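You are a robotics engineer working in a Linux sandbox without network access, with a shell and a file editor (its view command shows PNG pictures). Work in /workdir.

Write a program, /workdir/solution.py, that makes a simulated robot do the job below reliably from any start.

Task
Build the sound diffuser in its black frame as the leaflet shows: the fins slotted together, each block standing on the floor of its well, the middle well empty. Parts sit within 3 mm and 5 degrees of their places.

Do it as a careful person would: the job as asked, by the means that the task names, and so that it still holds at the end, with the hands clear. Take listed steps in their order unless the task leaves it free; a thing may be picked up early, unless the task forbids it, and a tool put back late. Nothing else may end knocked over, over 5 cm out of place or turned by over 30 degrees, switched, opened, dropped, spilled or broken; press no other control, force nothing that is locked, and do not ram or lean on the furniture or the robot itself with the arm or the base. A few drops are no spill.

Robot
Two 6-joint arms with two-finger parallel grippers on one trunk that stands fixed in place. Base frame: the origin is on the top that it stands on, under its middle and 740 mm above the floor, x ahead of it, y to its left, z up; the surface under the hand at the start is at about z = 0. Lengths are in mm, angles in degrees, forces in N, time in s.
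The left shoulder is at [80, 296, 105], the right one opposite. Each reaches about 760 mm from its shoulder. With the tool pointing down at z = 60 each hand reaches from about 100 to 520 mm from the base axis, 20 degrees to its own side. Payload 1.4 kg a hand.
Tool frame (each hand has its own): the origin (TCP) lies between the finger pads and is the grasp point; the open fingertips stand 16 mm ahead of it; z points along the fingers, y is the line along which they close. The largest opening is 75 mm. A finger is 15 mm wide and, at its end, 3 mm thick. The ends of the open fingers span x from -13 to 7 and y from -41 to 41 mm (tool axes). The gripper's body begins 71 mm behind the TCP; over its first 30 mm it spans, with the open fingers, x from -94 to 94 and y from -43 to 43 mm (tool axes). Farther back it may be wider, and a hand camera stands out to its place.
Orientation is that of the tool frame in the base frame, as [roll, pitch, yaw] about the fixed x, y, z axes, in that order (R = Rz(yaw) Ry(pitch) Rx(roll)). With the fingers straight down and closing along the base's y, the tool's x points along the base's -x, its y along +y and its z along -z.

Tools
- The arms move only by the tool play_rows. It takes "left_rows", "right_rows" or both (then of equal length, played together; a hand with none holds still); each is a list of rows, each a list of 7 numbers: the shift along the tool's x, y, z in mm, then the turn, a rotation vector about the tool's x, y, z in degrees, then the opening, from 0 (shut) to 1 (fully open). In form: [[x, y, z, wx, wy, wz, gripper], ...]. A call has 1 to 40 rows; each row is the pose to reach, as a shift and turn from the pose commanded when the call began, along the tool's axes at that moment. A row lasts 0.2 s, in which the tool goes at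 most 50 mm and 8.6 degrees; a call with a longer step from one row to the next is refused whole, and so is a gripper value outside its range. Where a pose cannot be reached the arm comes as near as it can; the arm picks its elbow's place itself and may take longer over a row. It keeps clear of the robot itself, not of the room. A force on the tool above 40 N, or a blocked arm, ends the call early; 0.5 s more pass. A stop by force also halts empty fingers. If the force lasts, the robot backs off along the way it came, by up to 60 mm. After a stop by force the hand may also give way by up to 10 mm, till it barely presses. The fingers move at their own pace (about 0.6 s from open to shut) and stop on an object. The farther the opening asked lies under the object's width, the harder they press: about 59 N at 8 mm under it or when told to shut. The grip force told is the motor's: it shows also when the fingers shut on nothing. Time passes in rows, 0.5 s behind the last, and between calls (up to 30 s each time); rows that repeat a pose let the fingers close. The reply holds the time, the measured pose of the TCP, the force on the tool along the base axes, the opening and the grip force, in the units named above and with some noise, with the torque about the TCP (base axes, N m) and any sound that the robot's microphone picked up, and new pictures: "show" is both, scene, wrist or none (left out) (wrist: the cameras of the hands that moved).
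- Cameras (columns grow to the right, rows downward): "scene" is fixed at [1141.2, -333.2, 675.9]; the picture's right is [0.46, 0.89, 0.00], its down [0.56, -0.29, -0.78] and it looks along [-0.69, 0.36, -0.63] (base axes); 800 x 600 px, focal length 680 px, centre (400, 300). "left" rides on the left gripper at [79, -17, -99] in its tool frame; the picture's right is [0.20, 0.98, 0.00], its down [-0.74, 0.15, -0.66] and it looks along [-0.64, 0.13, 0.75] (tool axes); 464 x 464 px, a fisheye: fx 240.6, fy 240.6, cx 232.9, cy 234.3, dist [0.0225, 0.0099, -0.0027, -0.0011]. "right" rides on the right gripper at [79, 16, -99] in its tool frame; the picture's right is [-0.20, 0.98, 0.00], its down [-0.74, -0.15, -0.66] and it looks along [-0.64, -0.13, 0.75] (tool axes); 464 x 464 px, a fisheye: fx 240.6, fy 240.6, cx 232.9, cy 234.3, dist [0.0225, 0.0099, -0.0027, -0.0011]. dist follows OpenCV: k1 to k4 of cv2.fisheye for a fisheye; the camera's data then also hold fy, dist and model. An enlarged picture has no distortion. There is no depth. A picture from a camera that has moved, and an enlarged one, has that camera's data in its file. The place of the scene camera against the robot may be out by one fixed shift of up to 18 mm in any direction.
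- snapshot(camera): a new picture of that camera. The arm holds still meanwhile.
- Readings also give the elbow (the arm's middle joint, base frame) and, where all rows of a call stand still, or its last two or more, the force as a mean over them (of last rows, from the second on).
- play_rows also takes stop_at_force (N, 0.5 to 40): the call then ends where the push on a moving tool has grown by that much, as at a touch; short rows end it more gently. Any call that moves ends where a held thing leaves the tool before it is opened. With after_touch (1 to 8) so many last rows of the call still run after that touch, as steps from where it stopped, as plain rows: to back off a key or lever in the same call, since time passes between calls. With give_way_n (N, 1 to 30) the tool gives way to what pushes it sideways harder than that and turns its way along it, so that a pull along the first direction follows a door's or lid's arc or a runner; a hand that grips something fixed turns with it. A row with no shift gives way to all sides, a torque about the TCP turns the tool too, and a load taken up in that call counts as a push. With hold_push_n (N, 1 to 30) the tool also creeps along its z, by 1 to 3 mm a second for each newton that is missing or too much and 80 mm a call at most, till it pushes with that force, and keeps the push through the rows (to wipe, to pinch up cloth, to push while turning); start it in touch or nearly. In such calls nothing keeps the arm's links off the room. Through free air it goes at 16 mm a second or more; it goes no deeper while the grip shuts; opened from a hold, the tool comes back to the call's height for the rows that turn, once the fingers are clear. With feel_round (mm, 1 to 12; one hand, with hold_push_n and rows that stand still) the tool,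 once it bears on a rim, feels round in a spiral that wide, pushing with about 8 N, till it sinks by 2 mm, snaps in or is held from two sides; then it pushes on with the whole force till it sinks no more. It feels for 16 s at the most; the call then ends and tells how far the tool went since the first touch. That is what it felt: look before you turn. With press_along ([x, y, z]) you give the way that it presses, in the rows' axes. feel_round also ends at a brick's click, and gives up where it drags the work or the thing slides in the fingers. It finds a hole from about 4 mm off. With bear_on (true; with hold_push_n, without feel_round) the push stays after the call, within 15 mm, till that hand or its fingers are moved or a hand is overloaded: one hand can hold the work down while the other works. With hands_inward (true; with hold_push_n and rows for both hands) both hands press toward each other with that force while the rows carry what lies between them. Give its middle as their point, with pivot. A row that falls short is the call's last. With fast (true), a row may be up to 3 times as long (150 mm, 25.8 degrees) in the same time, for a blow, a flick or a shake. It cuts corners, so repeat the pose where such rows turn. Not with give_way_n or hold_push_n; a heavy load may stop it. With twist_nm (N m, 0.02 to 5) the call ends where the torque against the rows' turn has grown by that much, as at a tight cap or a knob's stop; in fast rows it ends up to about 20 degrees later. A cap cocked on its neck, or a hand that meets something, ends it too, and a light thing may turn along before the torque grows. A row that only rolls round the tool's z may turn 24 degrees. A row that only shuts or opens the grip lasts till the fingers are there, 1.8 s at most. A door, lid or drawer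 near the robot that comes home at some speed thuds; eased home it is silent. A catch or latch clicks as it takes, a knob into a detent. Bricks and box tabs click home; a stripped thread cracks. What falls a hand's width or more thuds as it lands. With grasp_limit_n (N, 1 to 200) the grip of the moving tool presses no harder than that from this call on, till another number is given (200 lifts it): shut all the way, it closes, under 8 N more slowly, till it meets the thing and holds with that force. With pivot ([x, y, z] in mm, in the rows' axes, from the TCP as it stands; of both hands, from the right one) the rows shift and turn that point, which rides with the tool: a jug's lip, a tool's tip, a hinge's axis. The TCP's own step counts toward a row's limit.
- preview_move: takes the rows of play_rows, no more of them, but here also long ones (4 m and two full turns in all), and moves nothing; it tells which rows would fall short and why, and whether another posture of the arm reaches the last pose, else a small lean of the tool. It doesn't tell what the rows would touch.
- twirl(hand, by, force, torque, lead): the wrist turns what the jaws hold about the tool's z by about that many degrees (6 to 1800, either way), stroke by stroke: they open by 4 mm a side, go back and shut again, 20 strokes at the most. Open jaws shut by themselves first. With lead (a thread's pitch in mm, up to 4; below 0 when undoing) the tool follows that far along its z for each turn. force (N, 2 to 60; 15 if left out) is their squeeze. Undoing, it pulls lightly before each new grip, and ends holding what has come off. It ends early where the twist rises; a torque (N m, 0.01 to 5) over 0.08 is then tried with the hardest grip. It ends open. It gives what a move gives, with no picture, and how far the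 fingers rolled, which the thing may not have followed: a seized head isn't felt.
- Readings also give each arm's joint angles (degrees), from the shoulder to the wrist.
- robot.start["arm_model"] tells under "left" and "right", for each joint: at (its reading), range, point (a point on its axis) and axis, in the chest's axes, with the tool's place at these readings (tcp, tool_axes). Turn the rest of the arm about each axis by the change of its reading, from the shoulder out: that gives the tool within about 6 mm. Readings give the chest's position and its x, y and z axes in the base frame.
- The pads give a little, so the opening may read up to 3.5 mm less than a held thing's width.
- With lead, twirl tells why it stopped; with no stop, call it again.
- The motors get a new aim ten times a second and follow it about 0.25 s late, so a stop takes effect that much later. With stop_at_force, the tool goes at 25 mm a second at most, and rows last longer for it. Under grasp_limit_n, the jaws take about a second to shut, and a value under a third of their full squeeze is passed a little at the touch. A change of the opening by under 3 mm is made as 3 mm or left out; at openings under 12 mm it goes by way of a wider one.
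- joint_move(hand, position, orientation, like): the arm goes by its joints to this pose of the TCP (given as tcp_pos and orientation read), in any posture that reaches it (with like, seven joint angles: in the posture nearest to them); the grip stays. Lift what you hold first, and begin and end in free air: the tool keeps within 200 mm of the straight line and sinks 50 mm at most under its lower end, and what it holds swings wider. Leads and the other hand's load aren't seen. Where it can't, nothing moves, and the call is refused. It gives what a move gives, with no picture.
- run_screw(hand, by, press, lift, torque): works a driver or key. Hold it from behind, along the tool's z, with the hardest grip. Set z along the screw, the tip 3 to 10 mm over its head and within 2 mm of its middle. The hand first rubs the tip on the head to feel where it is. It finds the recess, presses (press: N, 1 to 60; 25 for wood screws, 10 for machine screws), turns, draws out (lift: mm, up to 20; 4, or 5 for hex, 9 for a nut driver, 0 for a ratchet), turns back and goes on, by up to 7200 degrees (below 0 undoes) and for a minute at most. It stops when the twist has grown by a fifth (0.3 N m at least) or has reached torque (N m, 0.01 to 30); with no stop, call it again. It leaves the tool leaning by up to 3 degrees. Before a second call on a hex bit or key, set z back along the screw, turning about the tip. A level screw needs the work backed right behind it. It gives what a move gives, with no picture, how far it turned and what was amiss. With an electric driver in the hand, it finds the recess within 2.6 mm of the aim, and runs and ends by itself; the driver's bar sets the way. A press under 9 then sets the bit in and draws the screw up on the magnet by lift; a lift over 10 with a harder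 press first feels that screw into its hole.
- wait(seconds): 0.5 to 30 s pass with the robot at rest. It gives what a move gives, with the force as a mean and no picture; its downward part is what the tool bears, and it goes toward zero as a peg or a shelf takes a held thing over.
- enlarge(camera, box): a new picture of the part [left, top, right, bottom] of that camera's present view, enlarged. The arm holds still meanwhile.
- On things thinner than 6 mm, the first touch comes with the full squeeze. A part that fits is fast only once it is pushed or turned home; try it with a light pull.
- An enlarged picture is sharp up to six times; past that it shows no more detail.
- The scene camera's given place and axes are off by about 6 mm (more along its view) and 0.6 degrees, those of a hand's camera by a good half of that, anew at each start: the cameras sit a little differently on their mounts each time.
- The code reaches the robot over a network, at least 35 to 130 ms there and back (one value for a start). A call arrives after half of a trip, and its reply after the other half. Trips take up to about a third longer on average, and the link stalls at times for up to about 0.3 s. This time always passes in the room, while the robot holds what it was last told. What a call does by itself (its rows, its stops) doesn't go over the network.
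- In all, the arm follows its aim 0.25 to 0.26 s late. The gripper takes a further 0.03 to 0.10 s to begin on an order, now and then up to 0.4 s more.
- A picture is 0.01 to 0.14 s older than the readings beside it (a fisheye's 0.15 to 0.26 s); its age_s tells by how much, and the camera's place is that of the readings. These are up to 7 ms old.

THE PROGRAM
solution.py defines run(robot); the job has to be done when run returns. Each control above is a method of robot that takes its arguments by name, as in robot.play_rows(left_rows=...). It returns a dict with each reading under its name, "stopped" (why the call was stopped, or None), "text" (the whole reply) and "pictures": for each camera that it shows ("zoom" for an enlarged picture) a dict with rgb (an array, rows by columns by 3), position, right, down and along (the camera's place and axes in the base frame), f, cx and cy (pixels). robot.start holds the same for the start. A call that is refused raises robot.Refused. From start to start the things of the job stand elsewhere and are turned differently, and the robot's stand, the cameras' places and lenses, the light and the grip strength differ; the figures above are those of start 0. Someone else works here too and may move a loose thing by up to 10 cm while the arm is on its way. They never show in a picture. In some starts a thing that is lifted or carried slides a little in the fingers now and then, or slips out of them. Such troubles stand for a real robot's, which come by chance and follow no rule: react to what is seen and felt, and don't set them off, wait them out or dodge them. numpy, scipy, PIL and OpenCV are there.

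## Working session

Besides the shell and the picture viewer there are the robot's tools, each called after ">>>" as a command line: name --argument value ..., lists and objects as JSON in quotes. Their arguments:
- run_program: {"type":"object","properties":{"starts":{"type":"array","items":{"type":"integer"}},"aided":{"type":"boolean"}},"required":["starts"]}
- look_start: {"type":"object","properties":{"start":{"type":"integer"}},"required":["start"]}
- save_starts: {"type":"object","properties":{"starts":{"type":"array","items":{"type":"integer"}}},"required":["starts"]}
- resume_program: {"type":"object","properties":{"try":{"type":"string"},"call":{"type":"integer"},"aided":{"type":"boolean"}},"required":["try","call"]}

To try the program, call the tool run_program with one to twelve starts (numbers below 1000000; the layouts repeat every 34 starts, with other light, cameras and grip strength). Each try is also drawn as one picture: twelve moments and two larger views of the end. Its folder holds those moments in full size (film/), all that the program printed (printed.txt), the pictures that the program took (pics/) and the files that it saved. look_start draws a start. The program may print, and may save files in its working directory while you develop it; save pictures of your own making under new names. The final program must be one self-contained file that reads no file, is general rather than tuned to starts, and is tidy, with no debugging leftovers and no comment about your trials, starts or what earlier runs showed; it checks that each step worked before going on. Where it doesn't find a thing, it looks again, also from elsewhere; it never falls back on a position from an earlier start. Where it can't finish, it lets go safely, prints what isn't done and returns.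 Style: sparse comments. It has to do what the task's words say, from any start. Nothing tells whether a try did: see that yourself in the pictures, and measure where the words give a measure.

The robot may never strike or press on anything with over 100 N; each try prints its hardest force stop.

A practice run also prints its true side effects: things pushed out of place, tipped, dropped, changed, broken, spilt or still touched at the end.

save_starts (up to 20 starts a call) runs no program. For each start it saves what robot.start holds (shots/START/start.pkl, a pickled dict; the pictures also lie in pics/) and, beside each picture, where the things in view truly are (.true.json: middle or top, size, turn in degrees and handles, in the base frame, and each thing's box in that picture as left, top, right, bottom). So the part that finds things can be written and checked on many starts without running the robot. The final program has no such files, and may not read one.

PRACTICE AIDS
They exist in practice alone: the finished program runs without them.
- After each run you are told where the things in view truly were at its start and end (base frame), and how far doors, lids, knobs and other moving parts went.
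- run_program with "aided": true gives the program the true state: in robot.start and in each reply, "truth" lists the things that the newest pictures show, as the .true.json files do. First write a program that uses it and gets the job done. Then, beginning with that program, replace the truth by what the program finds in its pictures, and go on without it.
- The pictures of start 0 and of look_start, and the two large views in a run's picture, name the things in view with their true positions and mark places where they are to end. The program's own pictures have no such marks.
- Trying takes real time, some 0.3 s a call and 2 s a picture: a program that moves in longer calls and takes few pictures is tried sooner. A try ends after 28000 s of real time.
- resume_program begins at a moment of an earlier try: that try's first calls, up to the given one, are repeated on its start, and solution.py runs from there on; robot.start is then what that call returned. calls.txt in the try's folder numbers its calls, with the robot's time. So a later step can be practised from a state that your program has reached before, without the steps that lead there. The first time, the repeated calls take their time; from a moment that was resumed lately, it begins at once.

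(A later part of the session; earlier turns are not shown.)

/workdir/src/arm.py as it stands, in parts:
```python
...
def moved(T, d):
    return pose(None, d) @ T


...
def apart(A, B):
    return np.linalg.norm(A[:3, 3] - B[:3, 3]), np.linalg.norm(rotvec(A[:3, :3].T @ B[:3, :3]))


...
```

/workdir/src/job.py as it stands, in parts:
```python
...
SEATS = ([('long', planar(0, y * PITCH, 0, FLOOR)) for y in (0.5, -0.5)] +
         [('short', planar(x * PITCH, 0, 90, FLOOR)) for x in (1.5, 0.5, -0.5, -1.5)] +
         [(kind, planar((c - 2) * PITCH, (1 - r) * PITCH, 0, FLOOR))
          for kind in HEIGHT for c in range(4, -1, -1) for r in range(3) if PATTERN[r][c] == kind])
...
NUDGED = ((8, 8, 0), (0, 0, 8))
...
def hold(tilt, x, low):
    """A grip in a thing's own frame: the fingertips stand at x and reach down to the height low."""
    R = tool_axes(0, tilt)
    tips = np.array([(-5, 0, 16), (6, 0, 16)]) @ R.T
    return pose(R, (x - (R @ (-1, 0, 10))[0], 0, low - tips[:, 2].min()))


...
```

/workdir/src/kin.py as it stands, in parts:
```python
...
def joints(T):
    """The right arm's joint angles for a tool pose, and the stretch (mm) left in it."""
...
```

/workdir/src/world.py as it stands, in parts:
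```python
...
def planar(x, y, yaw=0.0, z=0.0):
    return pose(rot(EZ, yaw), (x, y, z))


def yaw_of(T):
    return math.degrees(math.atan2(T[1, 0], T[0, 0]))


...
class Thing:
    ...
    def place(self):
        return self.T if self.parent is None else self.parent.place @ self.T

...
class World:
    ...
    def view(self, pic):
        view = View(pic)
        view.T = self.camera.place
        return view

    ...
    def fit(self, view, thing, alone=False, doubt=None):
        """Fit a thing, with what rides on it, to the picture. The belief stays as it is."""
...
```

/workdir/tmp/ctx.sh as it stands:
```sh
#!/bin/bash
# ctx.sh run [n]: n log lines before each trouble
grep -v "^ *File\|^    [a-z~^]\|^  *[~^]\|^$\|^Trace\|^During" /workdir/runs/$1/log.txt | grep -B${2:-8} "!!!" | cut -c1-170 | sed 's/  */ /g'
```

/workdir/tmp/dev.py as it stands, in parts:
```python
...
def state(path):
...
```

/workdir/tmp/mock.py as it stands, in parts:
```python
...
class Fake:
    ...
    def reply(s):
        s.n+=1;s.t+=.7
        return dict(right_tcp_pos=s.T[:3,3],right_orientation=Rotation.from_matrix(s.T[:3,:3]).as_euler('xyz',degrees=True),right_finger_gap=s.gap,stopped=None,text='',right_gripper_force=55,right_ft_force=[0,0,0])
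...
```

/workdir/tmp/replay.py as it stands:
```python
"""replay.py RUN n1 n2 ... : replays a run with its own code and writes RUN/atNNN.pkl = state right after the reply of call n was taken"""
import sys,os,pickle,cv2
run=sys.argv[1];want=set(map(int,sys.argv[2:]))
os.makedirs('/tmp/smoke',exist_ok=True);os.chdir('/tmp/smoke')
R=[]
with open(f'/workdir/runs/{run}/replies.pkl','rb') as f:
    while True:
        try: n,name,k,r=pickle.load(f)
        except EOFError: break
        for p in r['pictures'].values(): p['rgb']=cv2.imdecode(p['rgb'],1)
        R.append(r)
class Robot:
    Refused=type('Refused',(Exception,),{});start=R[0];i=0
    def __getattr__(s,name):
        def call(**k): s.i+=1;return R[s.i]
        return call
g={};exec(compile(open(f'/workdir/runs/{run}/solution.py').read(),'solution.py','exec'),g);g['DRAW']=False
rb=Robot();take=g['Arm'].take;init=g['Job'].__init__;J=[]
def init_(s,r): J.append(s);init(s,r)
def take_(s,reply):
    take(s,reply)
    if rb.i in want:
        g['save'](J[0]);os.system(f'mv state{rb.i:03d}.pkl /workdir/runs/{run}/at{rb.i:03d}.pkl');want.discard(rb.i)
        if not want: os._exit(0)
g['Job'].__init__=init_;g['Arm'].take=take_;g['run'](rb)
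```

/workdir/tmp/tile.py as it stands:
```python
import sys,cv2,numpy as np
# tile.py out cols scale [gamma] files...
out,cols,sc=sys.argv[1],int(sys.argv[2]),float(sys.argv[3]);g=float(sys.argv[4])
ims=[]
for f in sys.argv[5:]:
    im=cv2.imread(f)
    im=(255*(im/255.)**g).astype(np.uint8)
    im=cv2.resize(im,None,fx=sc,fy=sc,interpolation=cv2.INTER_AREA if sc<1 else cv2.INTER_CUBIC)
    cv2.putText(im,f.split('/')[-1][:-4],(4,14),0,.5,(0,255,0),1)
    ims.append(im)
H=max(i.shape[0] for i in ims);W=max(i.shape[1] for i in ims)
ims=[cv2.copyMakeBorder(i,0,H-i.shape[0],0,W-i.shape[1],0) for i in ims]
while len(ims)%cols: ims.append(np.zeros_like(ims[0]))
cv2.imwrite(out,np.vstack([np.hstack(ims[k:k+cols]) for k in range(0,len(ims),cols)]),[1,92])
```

```bash
cd /workdir && tmp/ctx.sh 030_start1 14 | grep -v "fit frame"; grep -v "fit frame" runs/030_start3/log.txt | sed -n '/=== fill padauk/,$p' | tail -n 75 | head -50| cut -c1-150 | sed 's/  */ /g'; tmp/ctx.sh 030_start4 24 | grep -v "fit long"
```

```text
 line to [ 708.97 -111.28 39.74] miss [-0.61 3.03 2.42] [ 0.12 -0.08 0.04]
#94 t152 play_rows 1 F [6.1 2.9 0.7] gap 24.1 0.0 
#95 t153 play_rows 1 F [6. 2.5 0.5] gap 24.1 0.0 
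 settled miss [-0.44 -0.66 -1.84] [-0.09 0.33 -0.02]
#96 t154 play_rows 1 F [-3.7 -1.9 1.3] gap 3.0 59.4 
#97 t155 play_rows 3 F [ 8.8 4. -0.6] gap 3.0 59.2 
 line to [ 695.12 -111.36 38.48] miss [ 2.79 -1.15 -0.62] [ 0.21 -0.49 -0.18]
#98 t156 play_rows 1 F [ 6.7 1.2 -1.5] gap 3.0 59.3 
#99 t157 play_rows 1 F [-0.8 -0.5 -0.2] gap 13.9 0.1 
#100 t159 play_rows 4 F [1.2 0.5 0.7] gap 13.9 0.0 
 line to [ 710. -111.28 33.42] miss [-0.24 1.56 -0.84] [-0.11 0.05 0.02]
#101 t160 play_rows 1 F [5.1 1.8 2.1] gap 3.0 59.0 
#102 t161 play_rows 5 F [5.4 1.1 0. ] gap 2.6 59.0 
 line to [ 693.42 -111.58 88.06] miss [ 1.5 -2.78 -5.39] [-0.04 0.47 -0.02]
!!! TROUBLE a place is out of reach fill2:1471 fill:1445 fill:1318 regrip:1230 choose:968
=== saved 102 trouble
!!! END Trouble('holding') run:1428 main:1475 work:1351 recover:1463
 REL [ 0.23 -1.15 32.13] [ 1.35 -3.12 -0.11]
#337 look at [ 505.12 -220.39 138.66]
 fit padauk q0.66 n84 [-0.44 -0.07 0.05] [0.02 0.25 0.13]
 fit padauk q0.66 n84 [-0.62 -0.1 -0.02] [0.01 0.42 0.15]
 REL [ 0.14 -1.53 33.64] [ 1.26 -2.95 -0.13]
#338 t643 play_rows 8 F [10.5 1.5 4.2] gap 35.3 58.8 
 line to [ 480.54 -223.35 186.84] miss [-0.66 -1.09 -3.58] [-0.2 0.68 -0.27]
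 REL [-20.83 -8.99 77.08] [ 1.77 -4.99 -0.26]
#339 look at [ 479.88 -224.4 182.96]
 fit padauk q0.70 n84 [-0.48 0.05 -0.05] [-0.05 0.36 0.1 ]
 fit padauk q0.70 n85 [-0.63 0.08 -0.19] [0.01 0.59 0.09]
 REL [-21.37 -9.07 75.86] [ 1.69 -4.72 -0.17]
#340 t646 play_rows 8 F [1.9 1.2 0.7] gap 35.3 58.6 
 line to [ 503.24 -222.7 153.03] miss [-1.72 0.9 -1.91] [-0.34 0.22 0.29]
 REL [-0.26 1.94 45.15] [ 4.64 -4.83 0.3 ]
#341 look at [ 501.52 -221.9 151.22]
 fit padauk q0.67 n84 [-0.6 -0.15 0.1 ] [-0.09 0.25 0.12]
 fit padauk q0.67 n85 [-0.73 -0.15 0.04] [-0.09 0.39 0.12]
 REL [-0.29 2.12 45.05] [ 4.59 -4.74 0.44]
#342 t654 play_rows 29 F [ 1.9 0.6 15.3] gap 35.3 58.2 
 line to [ 509.98 -218.11 98.83] miss [-5.85 -2.57 39.94] [ 0.74 -3.27 -0.13]
 REL [-0.52 -1.55 32.27] [ 1.3 -3.09 -0.13]
#343 look at [ 504.22 -220.67 138.77]
 fit padauk q0.66 n84 [-0.09 -0.04 0.04] [0.01 0.03 0.03]
 fit padauk q0.67 n84 [-0.14 -0.05 0.04] [0.01 0.06 0.03]
 REL [-0.58 -1.77 33.68] [ 1.21 -3.05 -0.09]
#344 t657 play_rows 8 F [7.5 1.7 3. ] gap 35.3 58.7 
 line to [ 480.45 -223.56 186.82] miss [-2.07 -0.8 -2.59] [-0.16 0.77 -0.15]
 REL [-25.32 -9.97 77.72] [ 1.11 -3.02 -0.15]
#345 look at [ 478.48 -224.34 184.03]
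 fit padauk q0.69 n84 [-0.19 0.03 0.12] [-0.07 0.12 0.09]
 fit padauk q0.69 n84 [-0.26 0.05 0.14] [-0.07 0.19 0.1 ]
 REL [-25.41 -10.18 76.97] [ 1.05 -2.95 -0.05]
#346 t660 play_rows 8 F [4.8 1.5 1.9] gap 35.3 57.2 
 line to [ 503.19 -222.84 152.97] miss [-1.76 0.75 -1.41] [-0.61 0.25 0.09]
 REL [-0.23 1.32 45.61] [ 4.36 -4.85 0.11]
#347 look at [ 501.33 -222.18 151.65]
 fit padauk q0.66 n84 [-0.25 -0.1 -1.25] [-0.1 0.07 0.05]
 fit padauk q0.70 n84 [-0.79 0.12 -1.63] [0.02 0.5 0.12]
 REL [-0.63 1.59 45.01] [ 4.34 -4.77 0.12]
#348 t668 play_rows 29 F [ 1.9 0.3 13.8] gap 35.3 58.2 
 line to [ 510.05 -218.33 98.98] miss [-2.26 -2.08 40.35] [ 0.86 -4.1 -0.14]
 REL [ 4.16 -0.03 32.8 ] [ 1.57 -3.88 -0.14]
#349 look at [ 507.8 -220.44 139.33]
 fit padauk q0.44 n84 [-0.56 -0.64 0.07] [-0.26 0.17 0.05]
 fit padauk q0.66 n87 [-4.78 0.45 -1.35] [0.41 3.31 0.3 ]
 REL [-0.51 -0.85 33.19] [ 1.42 -0.51 -0.07]
#350 t671 play_rows 7 F [-6.4 -1.9 -5.9] gap 35.3 58.3 
 line to [ 497.9 -220.27 187.78] miss [-4.84 -1.72 -6.54] [-0.25 1.94 -0.09]
 REL [-12.74 -5.51 73.63] [ 0.84 -1.88 -0.1 ]
#33 t65 play_rows 17 F [ 0.2 1. -0.6] gap 13.1 0.0 
 line to [ 481.98 -343.77 36.8 ] miss [-1.07 -0.09 0.53] [-0.03 0.28 0.17]
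#34 t66 play_rows 1 F [-2.9 0.3 -0.2] gap 2.9 53.8 
#35 look at [ 480.89 -343.95 37.23]
 fit frame q0.33 n329 [-0.73 5.03 -0.24] [ 0.32 0.18 -0.52]
 fit frame q0.37 n342 [33.2 -1.54 -0.92] [ 0.04 -0.5 -0.89]
#36 t68 play_rows 2 F [-1.1 -0.6 -2.9] gap 2.9 53.9 
 line to [ 479.33 -343.98 68.47] miss [-1.15 0.36 -4.31] [0.15 0.53 0.1 ]
#37 t70 play_rows 7 F [-4.1 -1.3 -2.1] gap 2.9 53.7 
 REL near [ 1.83 -0.99 34.23] far [ 1.61 -1.02 43.81] roll 0.08
#38 look at [ 504.95 -197.3 93.48]
 fit frame q0.32 n523 [ 0.44 -0.47 0.64] [-0.08 0.16 0.34]
 fit frame q0.35 n516 [ 5.93 -1.57 0.68] [-0.03 0.11 0.35]
!!! TROUBLE the frame is not where it was fill:1319 seat_fin:1267 watch:1440 watch:1254 check_frame:1193
=== saved 38 trouble
!!! END Trouble('holding') run:1428 main:1475 work:1351 recover:1463
```

```bash
cd /workdir && ls runs/030_start3/v35*.jpg runs/030_start3/v34*.jpg; tail -3 runs/030_start3/log.txt; grep -n "=== saved" runs/030_start3/log.txt | awk '{print $3}' | tr '\n' ' '
```

```text
runs/030_start3/v341.jpg
runs/030_start3/v343.jpg
runs/030_start3/v345.jpg
runs/030_start3/v347.jpg
runs/030_start3/v349.jpg
runs/030_start3/v351.jpg
runs/030_start3/v353.jpg
runs/030_start3/v355.jpg
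=== saved 356 trouble
!!! END Trouble('holding') run:1428 main:1475 work:1351 recover:1463
real 1143.9099802970886 cpu 42.40733214
9 66 99 122 145 174 202 228 242 256 270 284 298 312 326 356 
```

```bash
cd /workdir && sed -n '/=== fill padauk/,$p' runs/030_start3/log.txt | head -42 | cut -c1-150 | sed 's/  */ /g'; python tmp/tile.py /tmp/a.png 2 0.75 1.0 runs/030_start3/v341.jpg runs/030_start3/v343.jpg runs/030_start3/v353.jpg runs/030_start4/v035.jpg && echo ok
```

```text
=== fill padauk [82. 41.]
#313 t589 play_rows 16 F [1.5 5.7 2.4] gap 58.2 0.1 
#314 look at [162.14 51.09 128.75]
 fit padauk q0.77 n96 [-1.68 0.96 1.16] [ 0.57 0.1 -0.18]
 fit padauk q0.78 n96 [-1.68 0.94 1.18] [ 0.58 0.09 -0.18]
#315 t591 play_rows 6 F [0. 0.9 1.9] gap 58.2 0.0 
 line to [162.33 49.11 87.86] miss [ 0.5 -0.73 -1.4 ] [-0.42 -0.28 0.64]
#316 t593 play_rows 1 F [0.6 1.4 3.3] gap 35.3 58.9 
#317 t594 play_rows 2 F [ 0.6 -1.5 -4.6] gap 35.3 58.8 
 line to [162.81 48.75 111.14] miss [-0.81 -1.15 -0.07] [-0.16 0.09 -0.1 ]
#318 t600 play_rows 26 F [9.5 4.2 3.9] gap 35.3 58.5 
 REL [-12.1 -4.72 78.2 ] [0.03 0.28 0.09]
#319 look at [ 542.53 -186.64 180.98]
 fit frame q0.60 n519 [ 0.83 -1.63 0.24] [ 0.16 -0.42 -0.08]
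 fit frame q0.60 n520 [ 0.85 -1.61 0.23] [ 0.2 -0.43 -0.08]
 fit padauk q0.77 n95 [ 0.14 0.55 -1.54] [ 0.63 0.71 -0.26]
 fit padauk q0.78 n94 [ 0.14 0.54 -1.63] [ 0.68 0.86 -0.33]
 REL [-13.31 -2.83 74.71] [ 0.21 1.5 -0.15]
#320 t603 play_rows 7 F [-1. 0.4 -0.4] gap 35.3 58.4 
 line to [ 556.32 -182.68 149.52] miss [-3.69 -3.12 6.53] [-0.14 -0.19 -0.03]
 REL [-0.76 -1.89 50.55] [-0.11 -0.21 -0.03]
#321 look at [ 553.02 -185.38 153.09]
 fit frame q0.60 n520 [ 0.17 0.45 -0.69] [ 0.07 -0.15 0.16]
 fit frame q0.61 n518 [ 0.22 0.43 -0.73] [ 0.06 -0.17 0.19]
 fit padauk q0.78 n72 [-0.21 0.11 -0.04] [ 0.08 0.18 -0.04]
 fit padauk q0.79 n72 [-0.5 0.21 -0.06] [0.13 0.39 0.02]
 REL [-0.54 -1.86 47.95] [-0.09 0.1 -0.29]
#322 t610 play_rows 29 F [4.4 1.2 8.8] gap 35.3 58.9 
 line to [ 553.78 -183.98 97.55] miss [0.59 0.28 6.79] [ 0.16 -0.51 -0.07]
 REL [ 1.25 0.75 -1.14] [ 0.24 -0.47 -0.07]
#323 look at [ 554.48 -183.73 104.42]
 fit frame q0.58 n644 [-0.13 0.63 -0.59] [-0.14 0.06 0.09]
 fit frame q0.58 n644 [-0.13 0.63 -0.58] [-0.14 0.06 0.1 ]
 fit padauk q0.64 n38 [-0.43 0.02 0.05] [0.09 0.38 0.04]
 fit padauk q0.67 n40 [ 0.82 -0.15 -0.24] [-0.26 -1.27 0. ]
 REL [ 1.59 0.02 -0.41] [ 0.39 -0.38 -0.14]
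#324 t612 play_rows 1 F [-2.7 -0.9 2.6] gap 35.3 58.7 
 line to [ 554.5 -184.16 105.07] miss [0. 0. 0.] [ 0. 0. -0.]
#325 t614 play_rows 1 F [0.9 0.3 1. ] gap 46.2 0.0 
#326 t615 play_rows 3 F [-9. -3.2 -5. ] gap 46.2 0.1 
 line to [ 554.69 -184.31 145.92] miss [-0.93 1.52 0.64] [ 0.13 -0.11 0.16]
=== saved 326 in
ok
```

View /tmp/a.png

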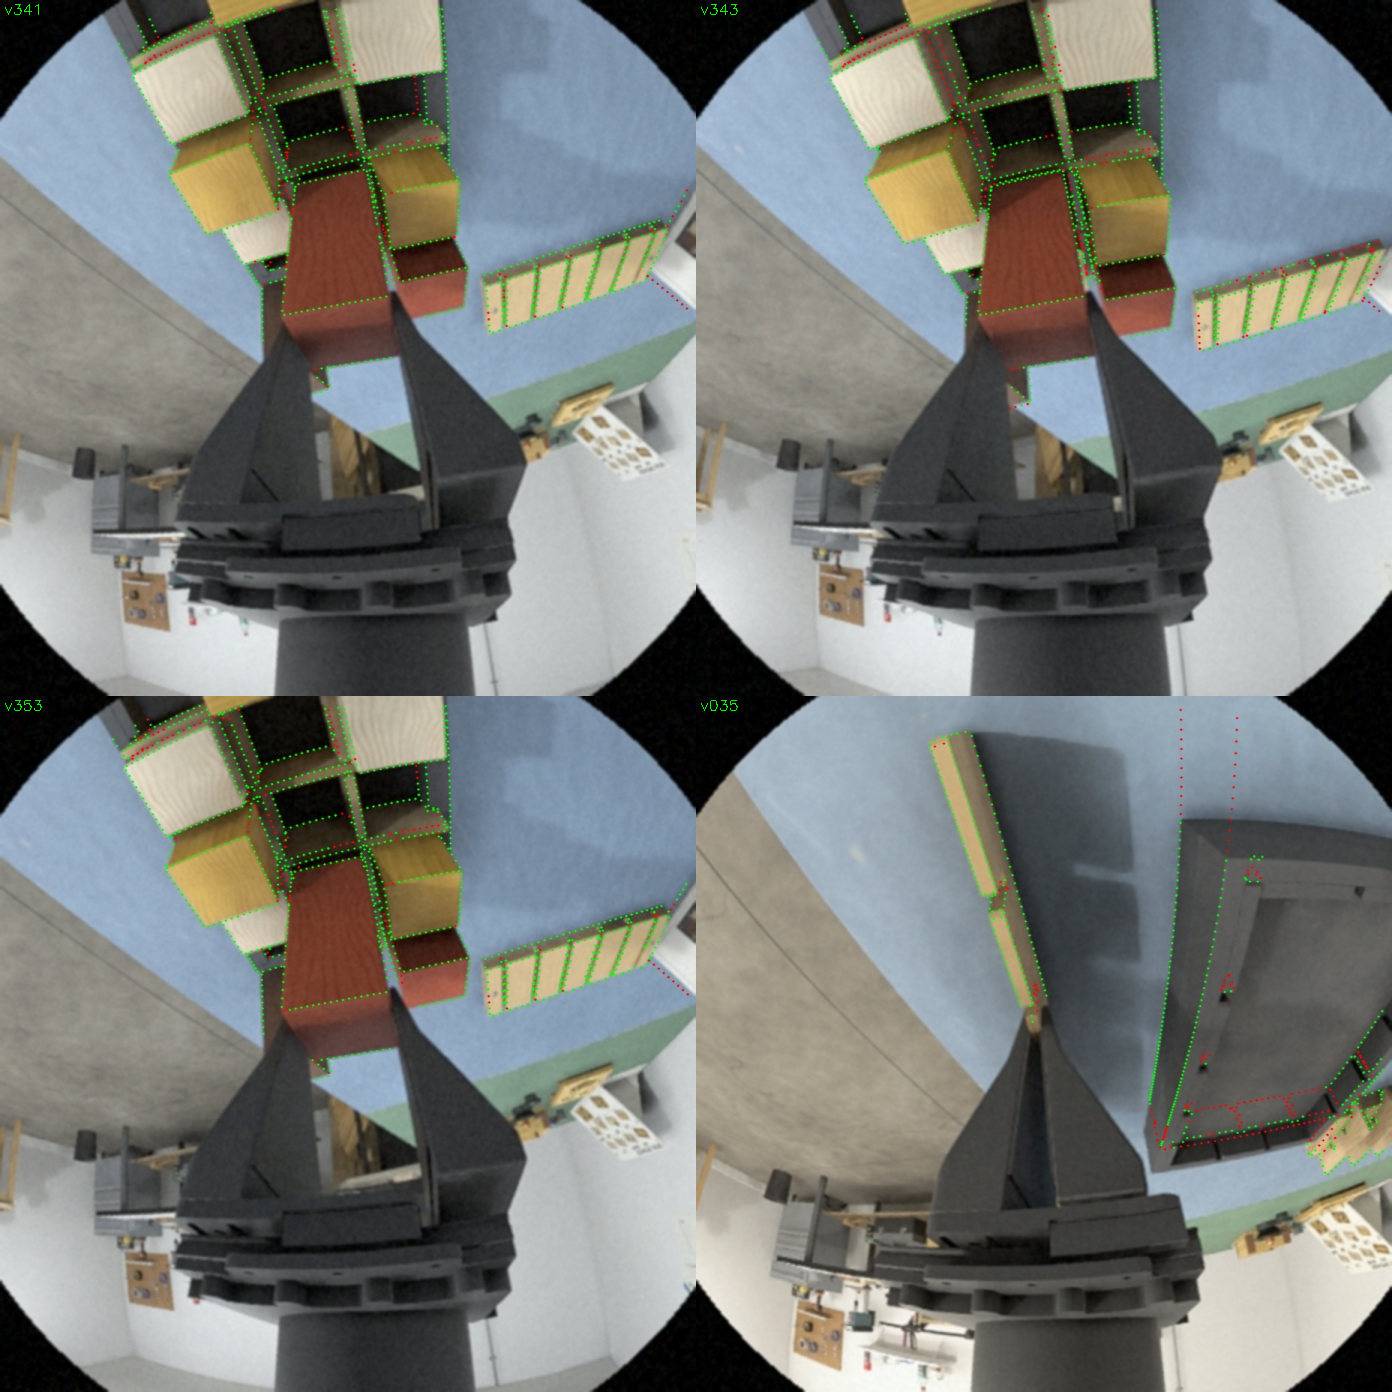

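```bash
cd /workdir && cat > tmp/t47.py <<'EOF'
exec(open('/workdir/tmp/dev.py').read())
for p in ('030_start1/state102.pkl','030_start7/state110.pkl','030_start3/state122.pkl'):
    j=state(p);seat=SEATS[2][1];print(p,j.frame.place[:2,3],yaw_of(j.frame.place),j.rack.place[:2,3],yaw_of(j.rack.place))
    for z in (0,55):
        print([(t,round(joints(moved(j.frame.place@seat@hold(t,(t-19)/7,20),(0,0,z)))[1])) for t in range(10,60,6)])
EOF
python tmp/t47.py; cat runs/029*/log.txt runs/030*/log.txt runs/026*/log.txt | grep "fit frame" | awk '{print substr($3,2,4)}' | sort | uniq -c | awk '{printf "%s:%s ",$2,$1}'
```

```text
030_start1/state102.pkl [ 494.42 -214.48] -8.895738317715908 [776.11 -15.88] 0.3310694331606669
[(10, -2), (16, 5), (22, 11), (28, 17), (34, 23), (40, 29), (46, 34), (52, 38), (58, 42)]
[(10, -25), (16, -19), (22, -12), (28, -6), (34, 0), (40, 6), (46, 12), (52, 18), (58, 23)]
030_start7/state110.pkl [ 495.98 -211.27] -9.88132089637734 [776.21 -11.85] 0.12079180254684099
[(10, -3), (16, 4), (22, 11), (28, 17), (34, 24), (40, 30), (46, 36), (52, 41), (58, 46)]
[(10, -27), (16, -20), (22, -13), (28, -6), (34, 1), (40, 7), (46, 14), (52, 20), (58, 26)]
030_start3/state122.pkl [ 474.36 -209.95] -9.928865212217652 [751.2  -11.89] 0.7220258142022242
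[(10, 16), (16, 23), (22, 31), (28, 37), (34, 44), (40, 50), (46, 56), (52, 62), (58, 66)]
[(10, -8), (16, -1), (22, 6), (28, 13), (34, 20), (40, 27), (46, 33), (52, 40), (58, 46)]
0.32:1 0.33:1 0.35:1 0.37:1 0.49:6 0.50:10 0.51:23 0.52:33 0.53:18 0.54:15 0.55:26 0.56:44 0.57:47 0.58:72 0.59:64 0.60:45 0.61:39 0.62:42 0.63:44 0.64:21 0.65:14 0.66:6 0.67:1 
```

```bash
cd /workdir && grep -l "left the tool" runs/*/log.txt; for f in $(grep -l "left the tool" runs/*/log.txt); do grep -B9 -A3 -m1 "left the tool" $f | cut -c1-330 | sed 's/  */ /g'; done; grep -H "gap [0-9.]* [0-9]\.[0-9] $" runs/02[3-9]*/log.txt runs/03*/log.txt | awk '{g=$(NF-1); if ((g>1.5&&g<6)||(g>33&&g<38)) print}' | cut -c1-120 | head
```

```text
runs/025_start2/log.txt
runs/026_start1/log.txt
runs/026_start2/log.txt
#23 t53 play_rows 19 F [4.2 1. 0.6] gap 58.1 0.1 
#24 look at [ 395.27 -268.72 92.22]
 fit maple q0.74 n73 [ 0.86 -0.45 -0.25] [ 0.02 -0.41 -0.04]
 fit maple q0.74 n72 [ 0.84 -0.45 -0.23] [ 0.03 -0.41 -0.06]
#25 t56 play_rows 6 F [0.6 0.9 2. ] gap 58.1 0.1 
 line to [ 394.85 -270.45 53.8 ] miss [-1.04 -0.38 -0.86] [ 0.04 -0.01 -0.2 ]
#26 t57 play_rows 1 F [0.8 0.6 2.3] gap 35.0 55.4 
#27 t58 play_rows 2 F [ 0.4 0.4 -2.8] gap 35.0 55.9 
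 line to [ 393.83 -271.4 76.83] miss [-0.34 -0.46 0.71] [-0.06 0.29 -0.09]
#28 t60 play_rows 7 F [-0.4 -0.3 -0.7] gap 0.0 42.6 stopped in row 5 (right hand): the held thing left the tool; the commanded pose is now the measured one
!!! TROUBLE stopped in row 5 (right hand): the held thing left the tool; the commanded pose is now the measured one
t: 59.7 | left_tcp_pos: [359.3, 320.2, 398.0] | left_orientation: [-179.9, 54.5, -179.3] | left_ft_force: [-0.4, -0.4, -0.8] | left_ft_torque: [-0.03, 0.01, 0.02] | left_finger_gap: 75.0 | left_gripper_force: 0.1 | left_joint angles: [-5.8, -7.5, 0.0, 56.2, 76.9, 85.7, -3.0] | left_elbow: [46.0, 298.8, 367.1] | right
=== saved 28 trouble
=== saved 44 in
=== fill long [ 0. -20.5]
#45 t84 play_rows 13 F [ 1.3 -0.7 -0.4] gap 24.1 0.1 
#46 look at [645.61 70.89 62.31]
 fit rack q0.44 n304 [ 0.1 0.03 -0.25] [ 0.05 -0.1 -0.28]
 fit long q0.53 n25 [0.03 0.18 0.02] [ 0.06 -0.01 -0.05]
#47 t87 play_rows 8 F [-8.5 -4.8 0.4] gap 24.1 0.0 
 line to [666.33 73.65 38.26] miss [-1.06 1.34 1.32] [0.02 0.06 0.3 ]
#48 t90 play_rows 1 [('grasp_limit_n', 8)] F [-1.4 -1.2 1.1] gap 5.9 4.9 
#49 t92 play_rows 18 F [0.9 1.3 0.5] gap 0.0 24.8 stopped in row 6 (right hand): the held thing left the tool; the commanded pose is now the measured one
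!!! TROUBLE stopped in row 6 (right hand): the held thing left the tool; the commanded pose is now the measured one take_fin:1176 line:1357 line:895 run:881 play:866
t: 91.8 | left_tcp_pos: [357.8, 321.8, 398.4] | left_orientation: [-179.8, 54.5, -179.3] | left_ft_force: [0.1, 0.8, -0.4] | left_ft_torque: [-0.03, 0.01, -0.02] | left_finger_gap: 74.9 | left_gripper_force: 0.1 | left_joint angles: [-6.4, -7.7, 0.0, 56.3, 77.1, 85.2, -3.3] | left_elbow: [44.9, 297.7, 367.1] | right_
=== saved 49 trouble
=== saved 64 in
=== fill long [ 0. -20.5]
#65 t128 play_rows 13 F [0.9 2.1 0. ] gap 24.0 0.1 
#66 look at [633.08 73.13 65.51]
 fit rack q0.47 n309 [ 0.34 -0.64 -0.36] [ 0.06 -0.1 -0.02]
 fit long q0.56 n22 [-0.23 -0.02 0. ] [ 0.03 -0.02 0.02]
#67 t132 play_rows 8 F [-7. -4.2 -0.9] gap 24.0 0.0 
 line to [652. 75.33 38.76] miss [-0.2 1.69 3.65] [ 0.31 -0.51 -0.1 ]
#68 t134 play_rows 1 [('grasp_limit_n', 8)] F [-4.1 -2.7 1. ] gap 4.4 8.5 
#69 t138 play_rows 16 F [-0.2 -0.1 0. ] gap 0.0 42.9 stopped in row 12 (right hand): the held thing left the tool; the commanded pose is now the measured one
!!! TROUBLE stopped in row 12 (right hand): the held thing left the tool; the commanded pose is now the measured one take_fin:1176 line:1357 line:895 run:881 play:866
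t: 137.6 | left_tcp_pos: [360.1, 320.2, 398.1] | left_orientation: [-179.9, 54.6, -179.4] | left_ft_force: [0.4, 0.2, -0.2] | left_ft_torque: [0.03, -0.01, -0.02] | left_finger_gap: 75.0 | left_gripper_force: 0.0 | left_joint angles: [-5.8, -7.4, 0.0, 56.2, 76.8, 85.7, -3.0] | left_elbow: [46.0, 298.8, 367.1] | right
=== saved 69 trouble
runs/025_start1/log.txt:#21 t44 play_rows 1 [('grasp_limit_n', 8)] F [0.7 1.1 0.9] gap 4.0 9.3 
runs/025_start1/log.txt:#22 t47 play_rows 12  F [ 5.6  4.  -1. ] gap 4.0 8.8 
runs/025_start3/log.txt:#41 t84 play_rows 1 [('grasp_limit_n', 8)] F [-2.4 -0.4  0.8] gap 3.4 9.4 
runs/025_start3/log.txt:#42 t87 play_rows 8  F [ 6.5  5.6 -0.7] gap 3.4 8.9 
runs/025_start3/log.txt:#48 t94 play_rows 5  F [3.9 2.8 0. ] gap 3.9 0.2 
runs/025_start4/log.txt:#21 t44 play_rows 1 [('grasp_limit_n', 8)] F [0.2 1.  1.8] gap 3.5 8.4 
runs/025_start4/log.txt:#22 t47 play_rows 9  F [ 9.   6.7 -1.2] gap 3.5 8.3 
runs/026_start1/log.txt:#48 t90 play_rows 1 [('grasp_limit_n', 8)] F [-1.4 -1.2  1.1] gap 5.9 4.9 
runs/026_start1/log.txt:#64 t119 play_rows 1 [('grasp_limit_n', 8)] F [ 0.3 -0.8  3.1] gap 5.3 9.1 
runs/026_start2/log.txt:#41 t86 play_rows 1 [('grasp_limit_n', 8)] F [-1.7 -1.1  2.2] gap 3.5 8.8 
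```

```bash
cd /workdir && (python tmp/replay.py 030_start3 60 62 118 170 172 222 238 266 294 319 321 ; ls runs/030_start3/at*) | tr '\n' ' '; cat > tmp/t48.py <<'EOF'
exec(open('/workdir/tmp/dev.py').read())
rng=np.random.default_rng(1)
def share(f):
    e=f.edges;o=e.outline;return (f.weights[o]>.2).mean()
for p in sorted(glob.glob('runs/030_start3/at*.pkl')):
    j=state(p[5:]);w=j.world
    if 'right' not in j.arm.reply['pictures']: continue
    v=w.view(j.arm.reply['pictures']['right']);T=j.frame.T
    f=w.fit(v,j.frame,False,NUDGED);out=[]
    for d in [(41,0),(-41,0),(0,41),(0,-41),(82,0),(-82,0),(20,0),(0,20),(60,0),(30,30)]:
        j.frame.T=T@planar(*d);g=w.fit(v,j.frame,False,NUDGED)
        if apart(g.D@j.frame.place,f.D@T)[0]>3: out.append((round(g.quality*100),round(share(g)*100)))
    print(p[-7:-4],round(f.quality,2),round(share(f),2),sorted(out)[::-1][:4])
EOF
python tmp/t48.py
```

```text
runs/030_start3/at060.pkl runs/030_start3/at062.pkl runs/030_start3/at118.pkl runs/030_start3/at170.pkl runs/030_start3/at172.pkl runs/030_start3/at222.pkl runs/030_start3/at238.pkl runs/030_start3/at266.pkl runs/030_start3/at294.pkl runs/030_start3/at319.pkl runs/030_start3/at321.pkl 319 0.6 0.83 [(24, 31), (24, 30), (23, 29), (21, 30)]
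321 0.61 0.87 [(26, 37), (23, 31), (21, 30), (20, 31)]
```

```bash
cd /workdir && grep "look at" runs/030_start3/log.txt | awk '{printf "%s ",$1}'; rm runs/030_start3/at*; (python tmp/replay.py 030_start3 $(grep -A1 "look at" runs/030_start3/log.txt | grep -B1 "fit frame" | grep "look at" | awk 'NR%5==1 {print substr($1,2)}' | head -14) ); echo; python tmp/t48.py
```

```text
#5 #7 #9 #11 #16 #21 #26 #31 #37 #39 #56 #59 #61 #63 #68 #89 #92 #94 #96 #101 #112 #115 #117 #119 #124 #135 #138 #140 #142 #147 #164 #167 #169 #171 #176 #192 #195 #197 #199 #204 #209 #211 #213 #215 #217 #219 #221 #223 #225 #230 #235 #237 #239 #244 #249 #251 #253 #258 #263 #265 #267 #272 #277 #279 #281 #286 #291 #293 #295 #300 #305 #307 #309 #314 #319 #321 #323 #328 #333 #335 #337 #339 #341 #343 #345 #347 #349 #351 #353 #355 
031 0.59 1.0 [(46, 79), (41, 87), (39, 67), (37, 81)]
063 0.57 1.0 [(52, 90), (45, 90), (45, 89), (45, 89)]
112 0.61 0.99 [(51, 74), (48, 67), (44, 54), (43, 67)]
138 0.58 0.93 [(39, 60), (38, 55), (36, 56), (36, 54)]
169 0.58 0.92 [(37, 53), (35, 48), (35, 48), (35, 47)]
199 0.59 0.94 [(40, 53), (40, 53), (40, 53), (37, 52)]
217 0.62 0.92 [(53, 77), (53, 76), (52, 77), (51, 76)]
235 0.65 0.93 [(60, 84), (55, 78), (54, 76), (53, 77)]
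253 0.58 0.9 [(34, 40), (34, 40), (34, 40), (32, 36)]
279 0.59 0.82 [(38, 52), (35, 48), (34, 47), (29, 39)]
305 0.62 0.86 [(25, 43), (25, 39), (23, 30), (23, 30)]
323 0.58 0.86 [(25, 35), (25, 35), (24, 32), (24, 30)]
341 0.6 0.9 [(25, 34), (23, 33), (20, 26), (19, 18)]
351 0.59 0.88 [(25, 40), (22, 28), (22, 27), (20, 29)]
```

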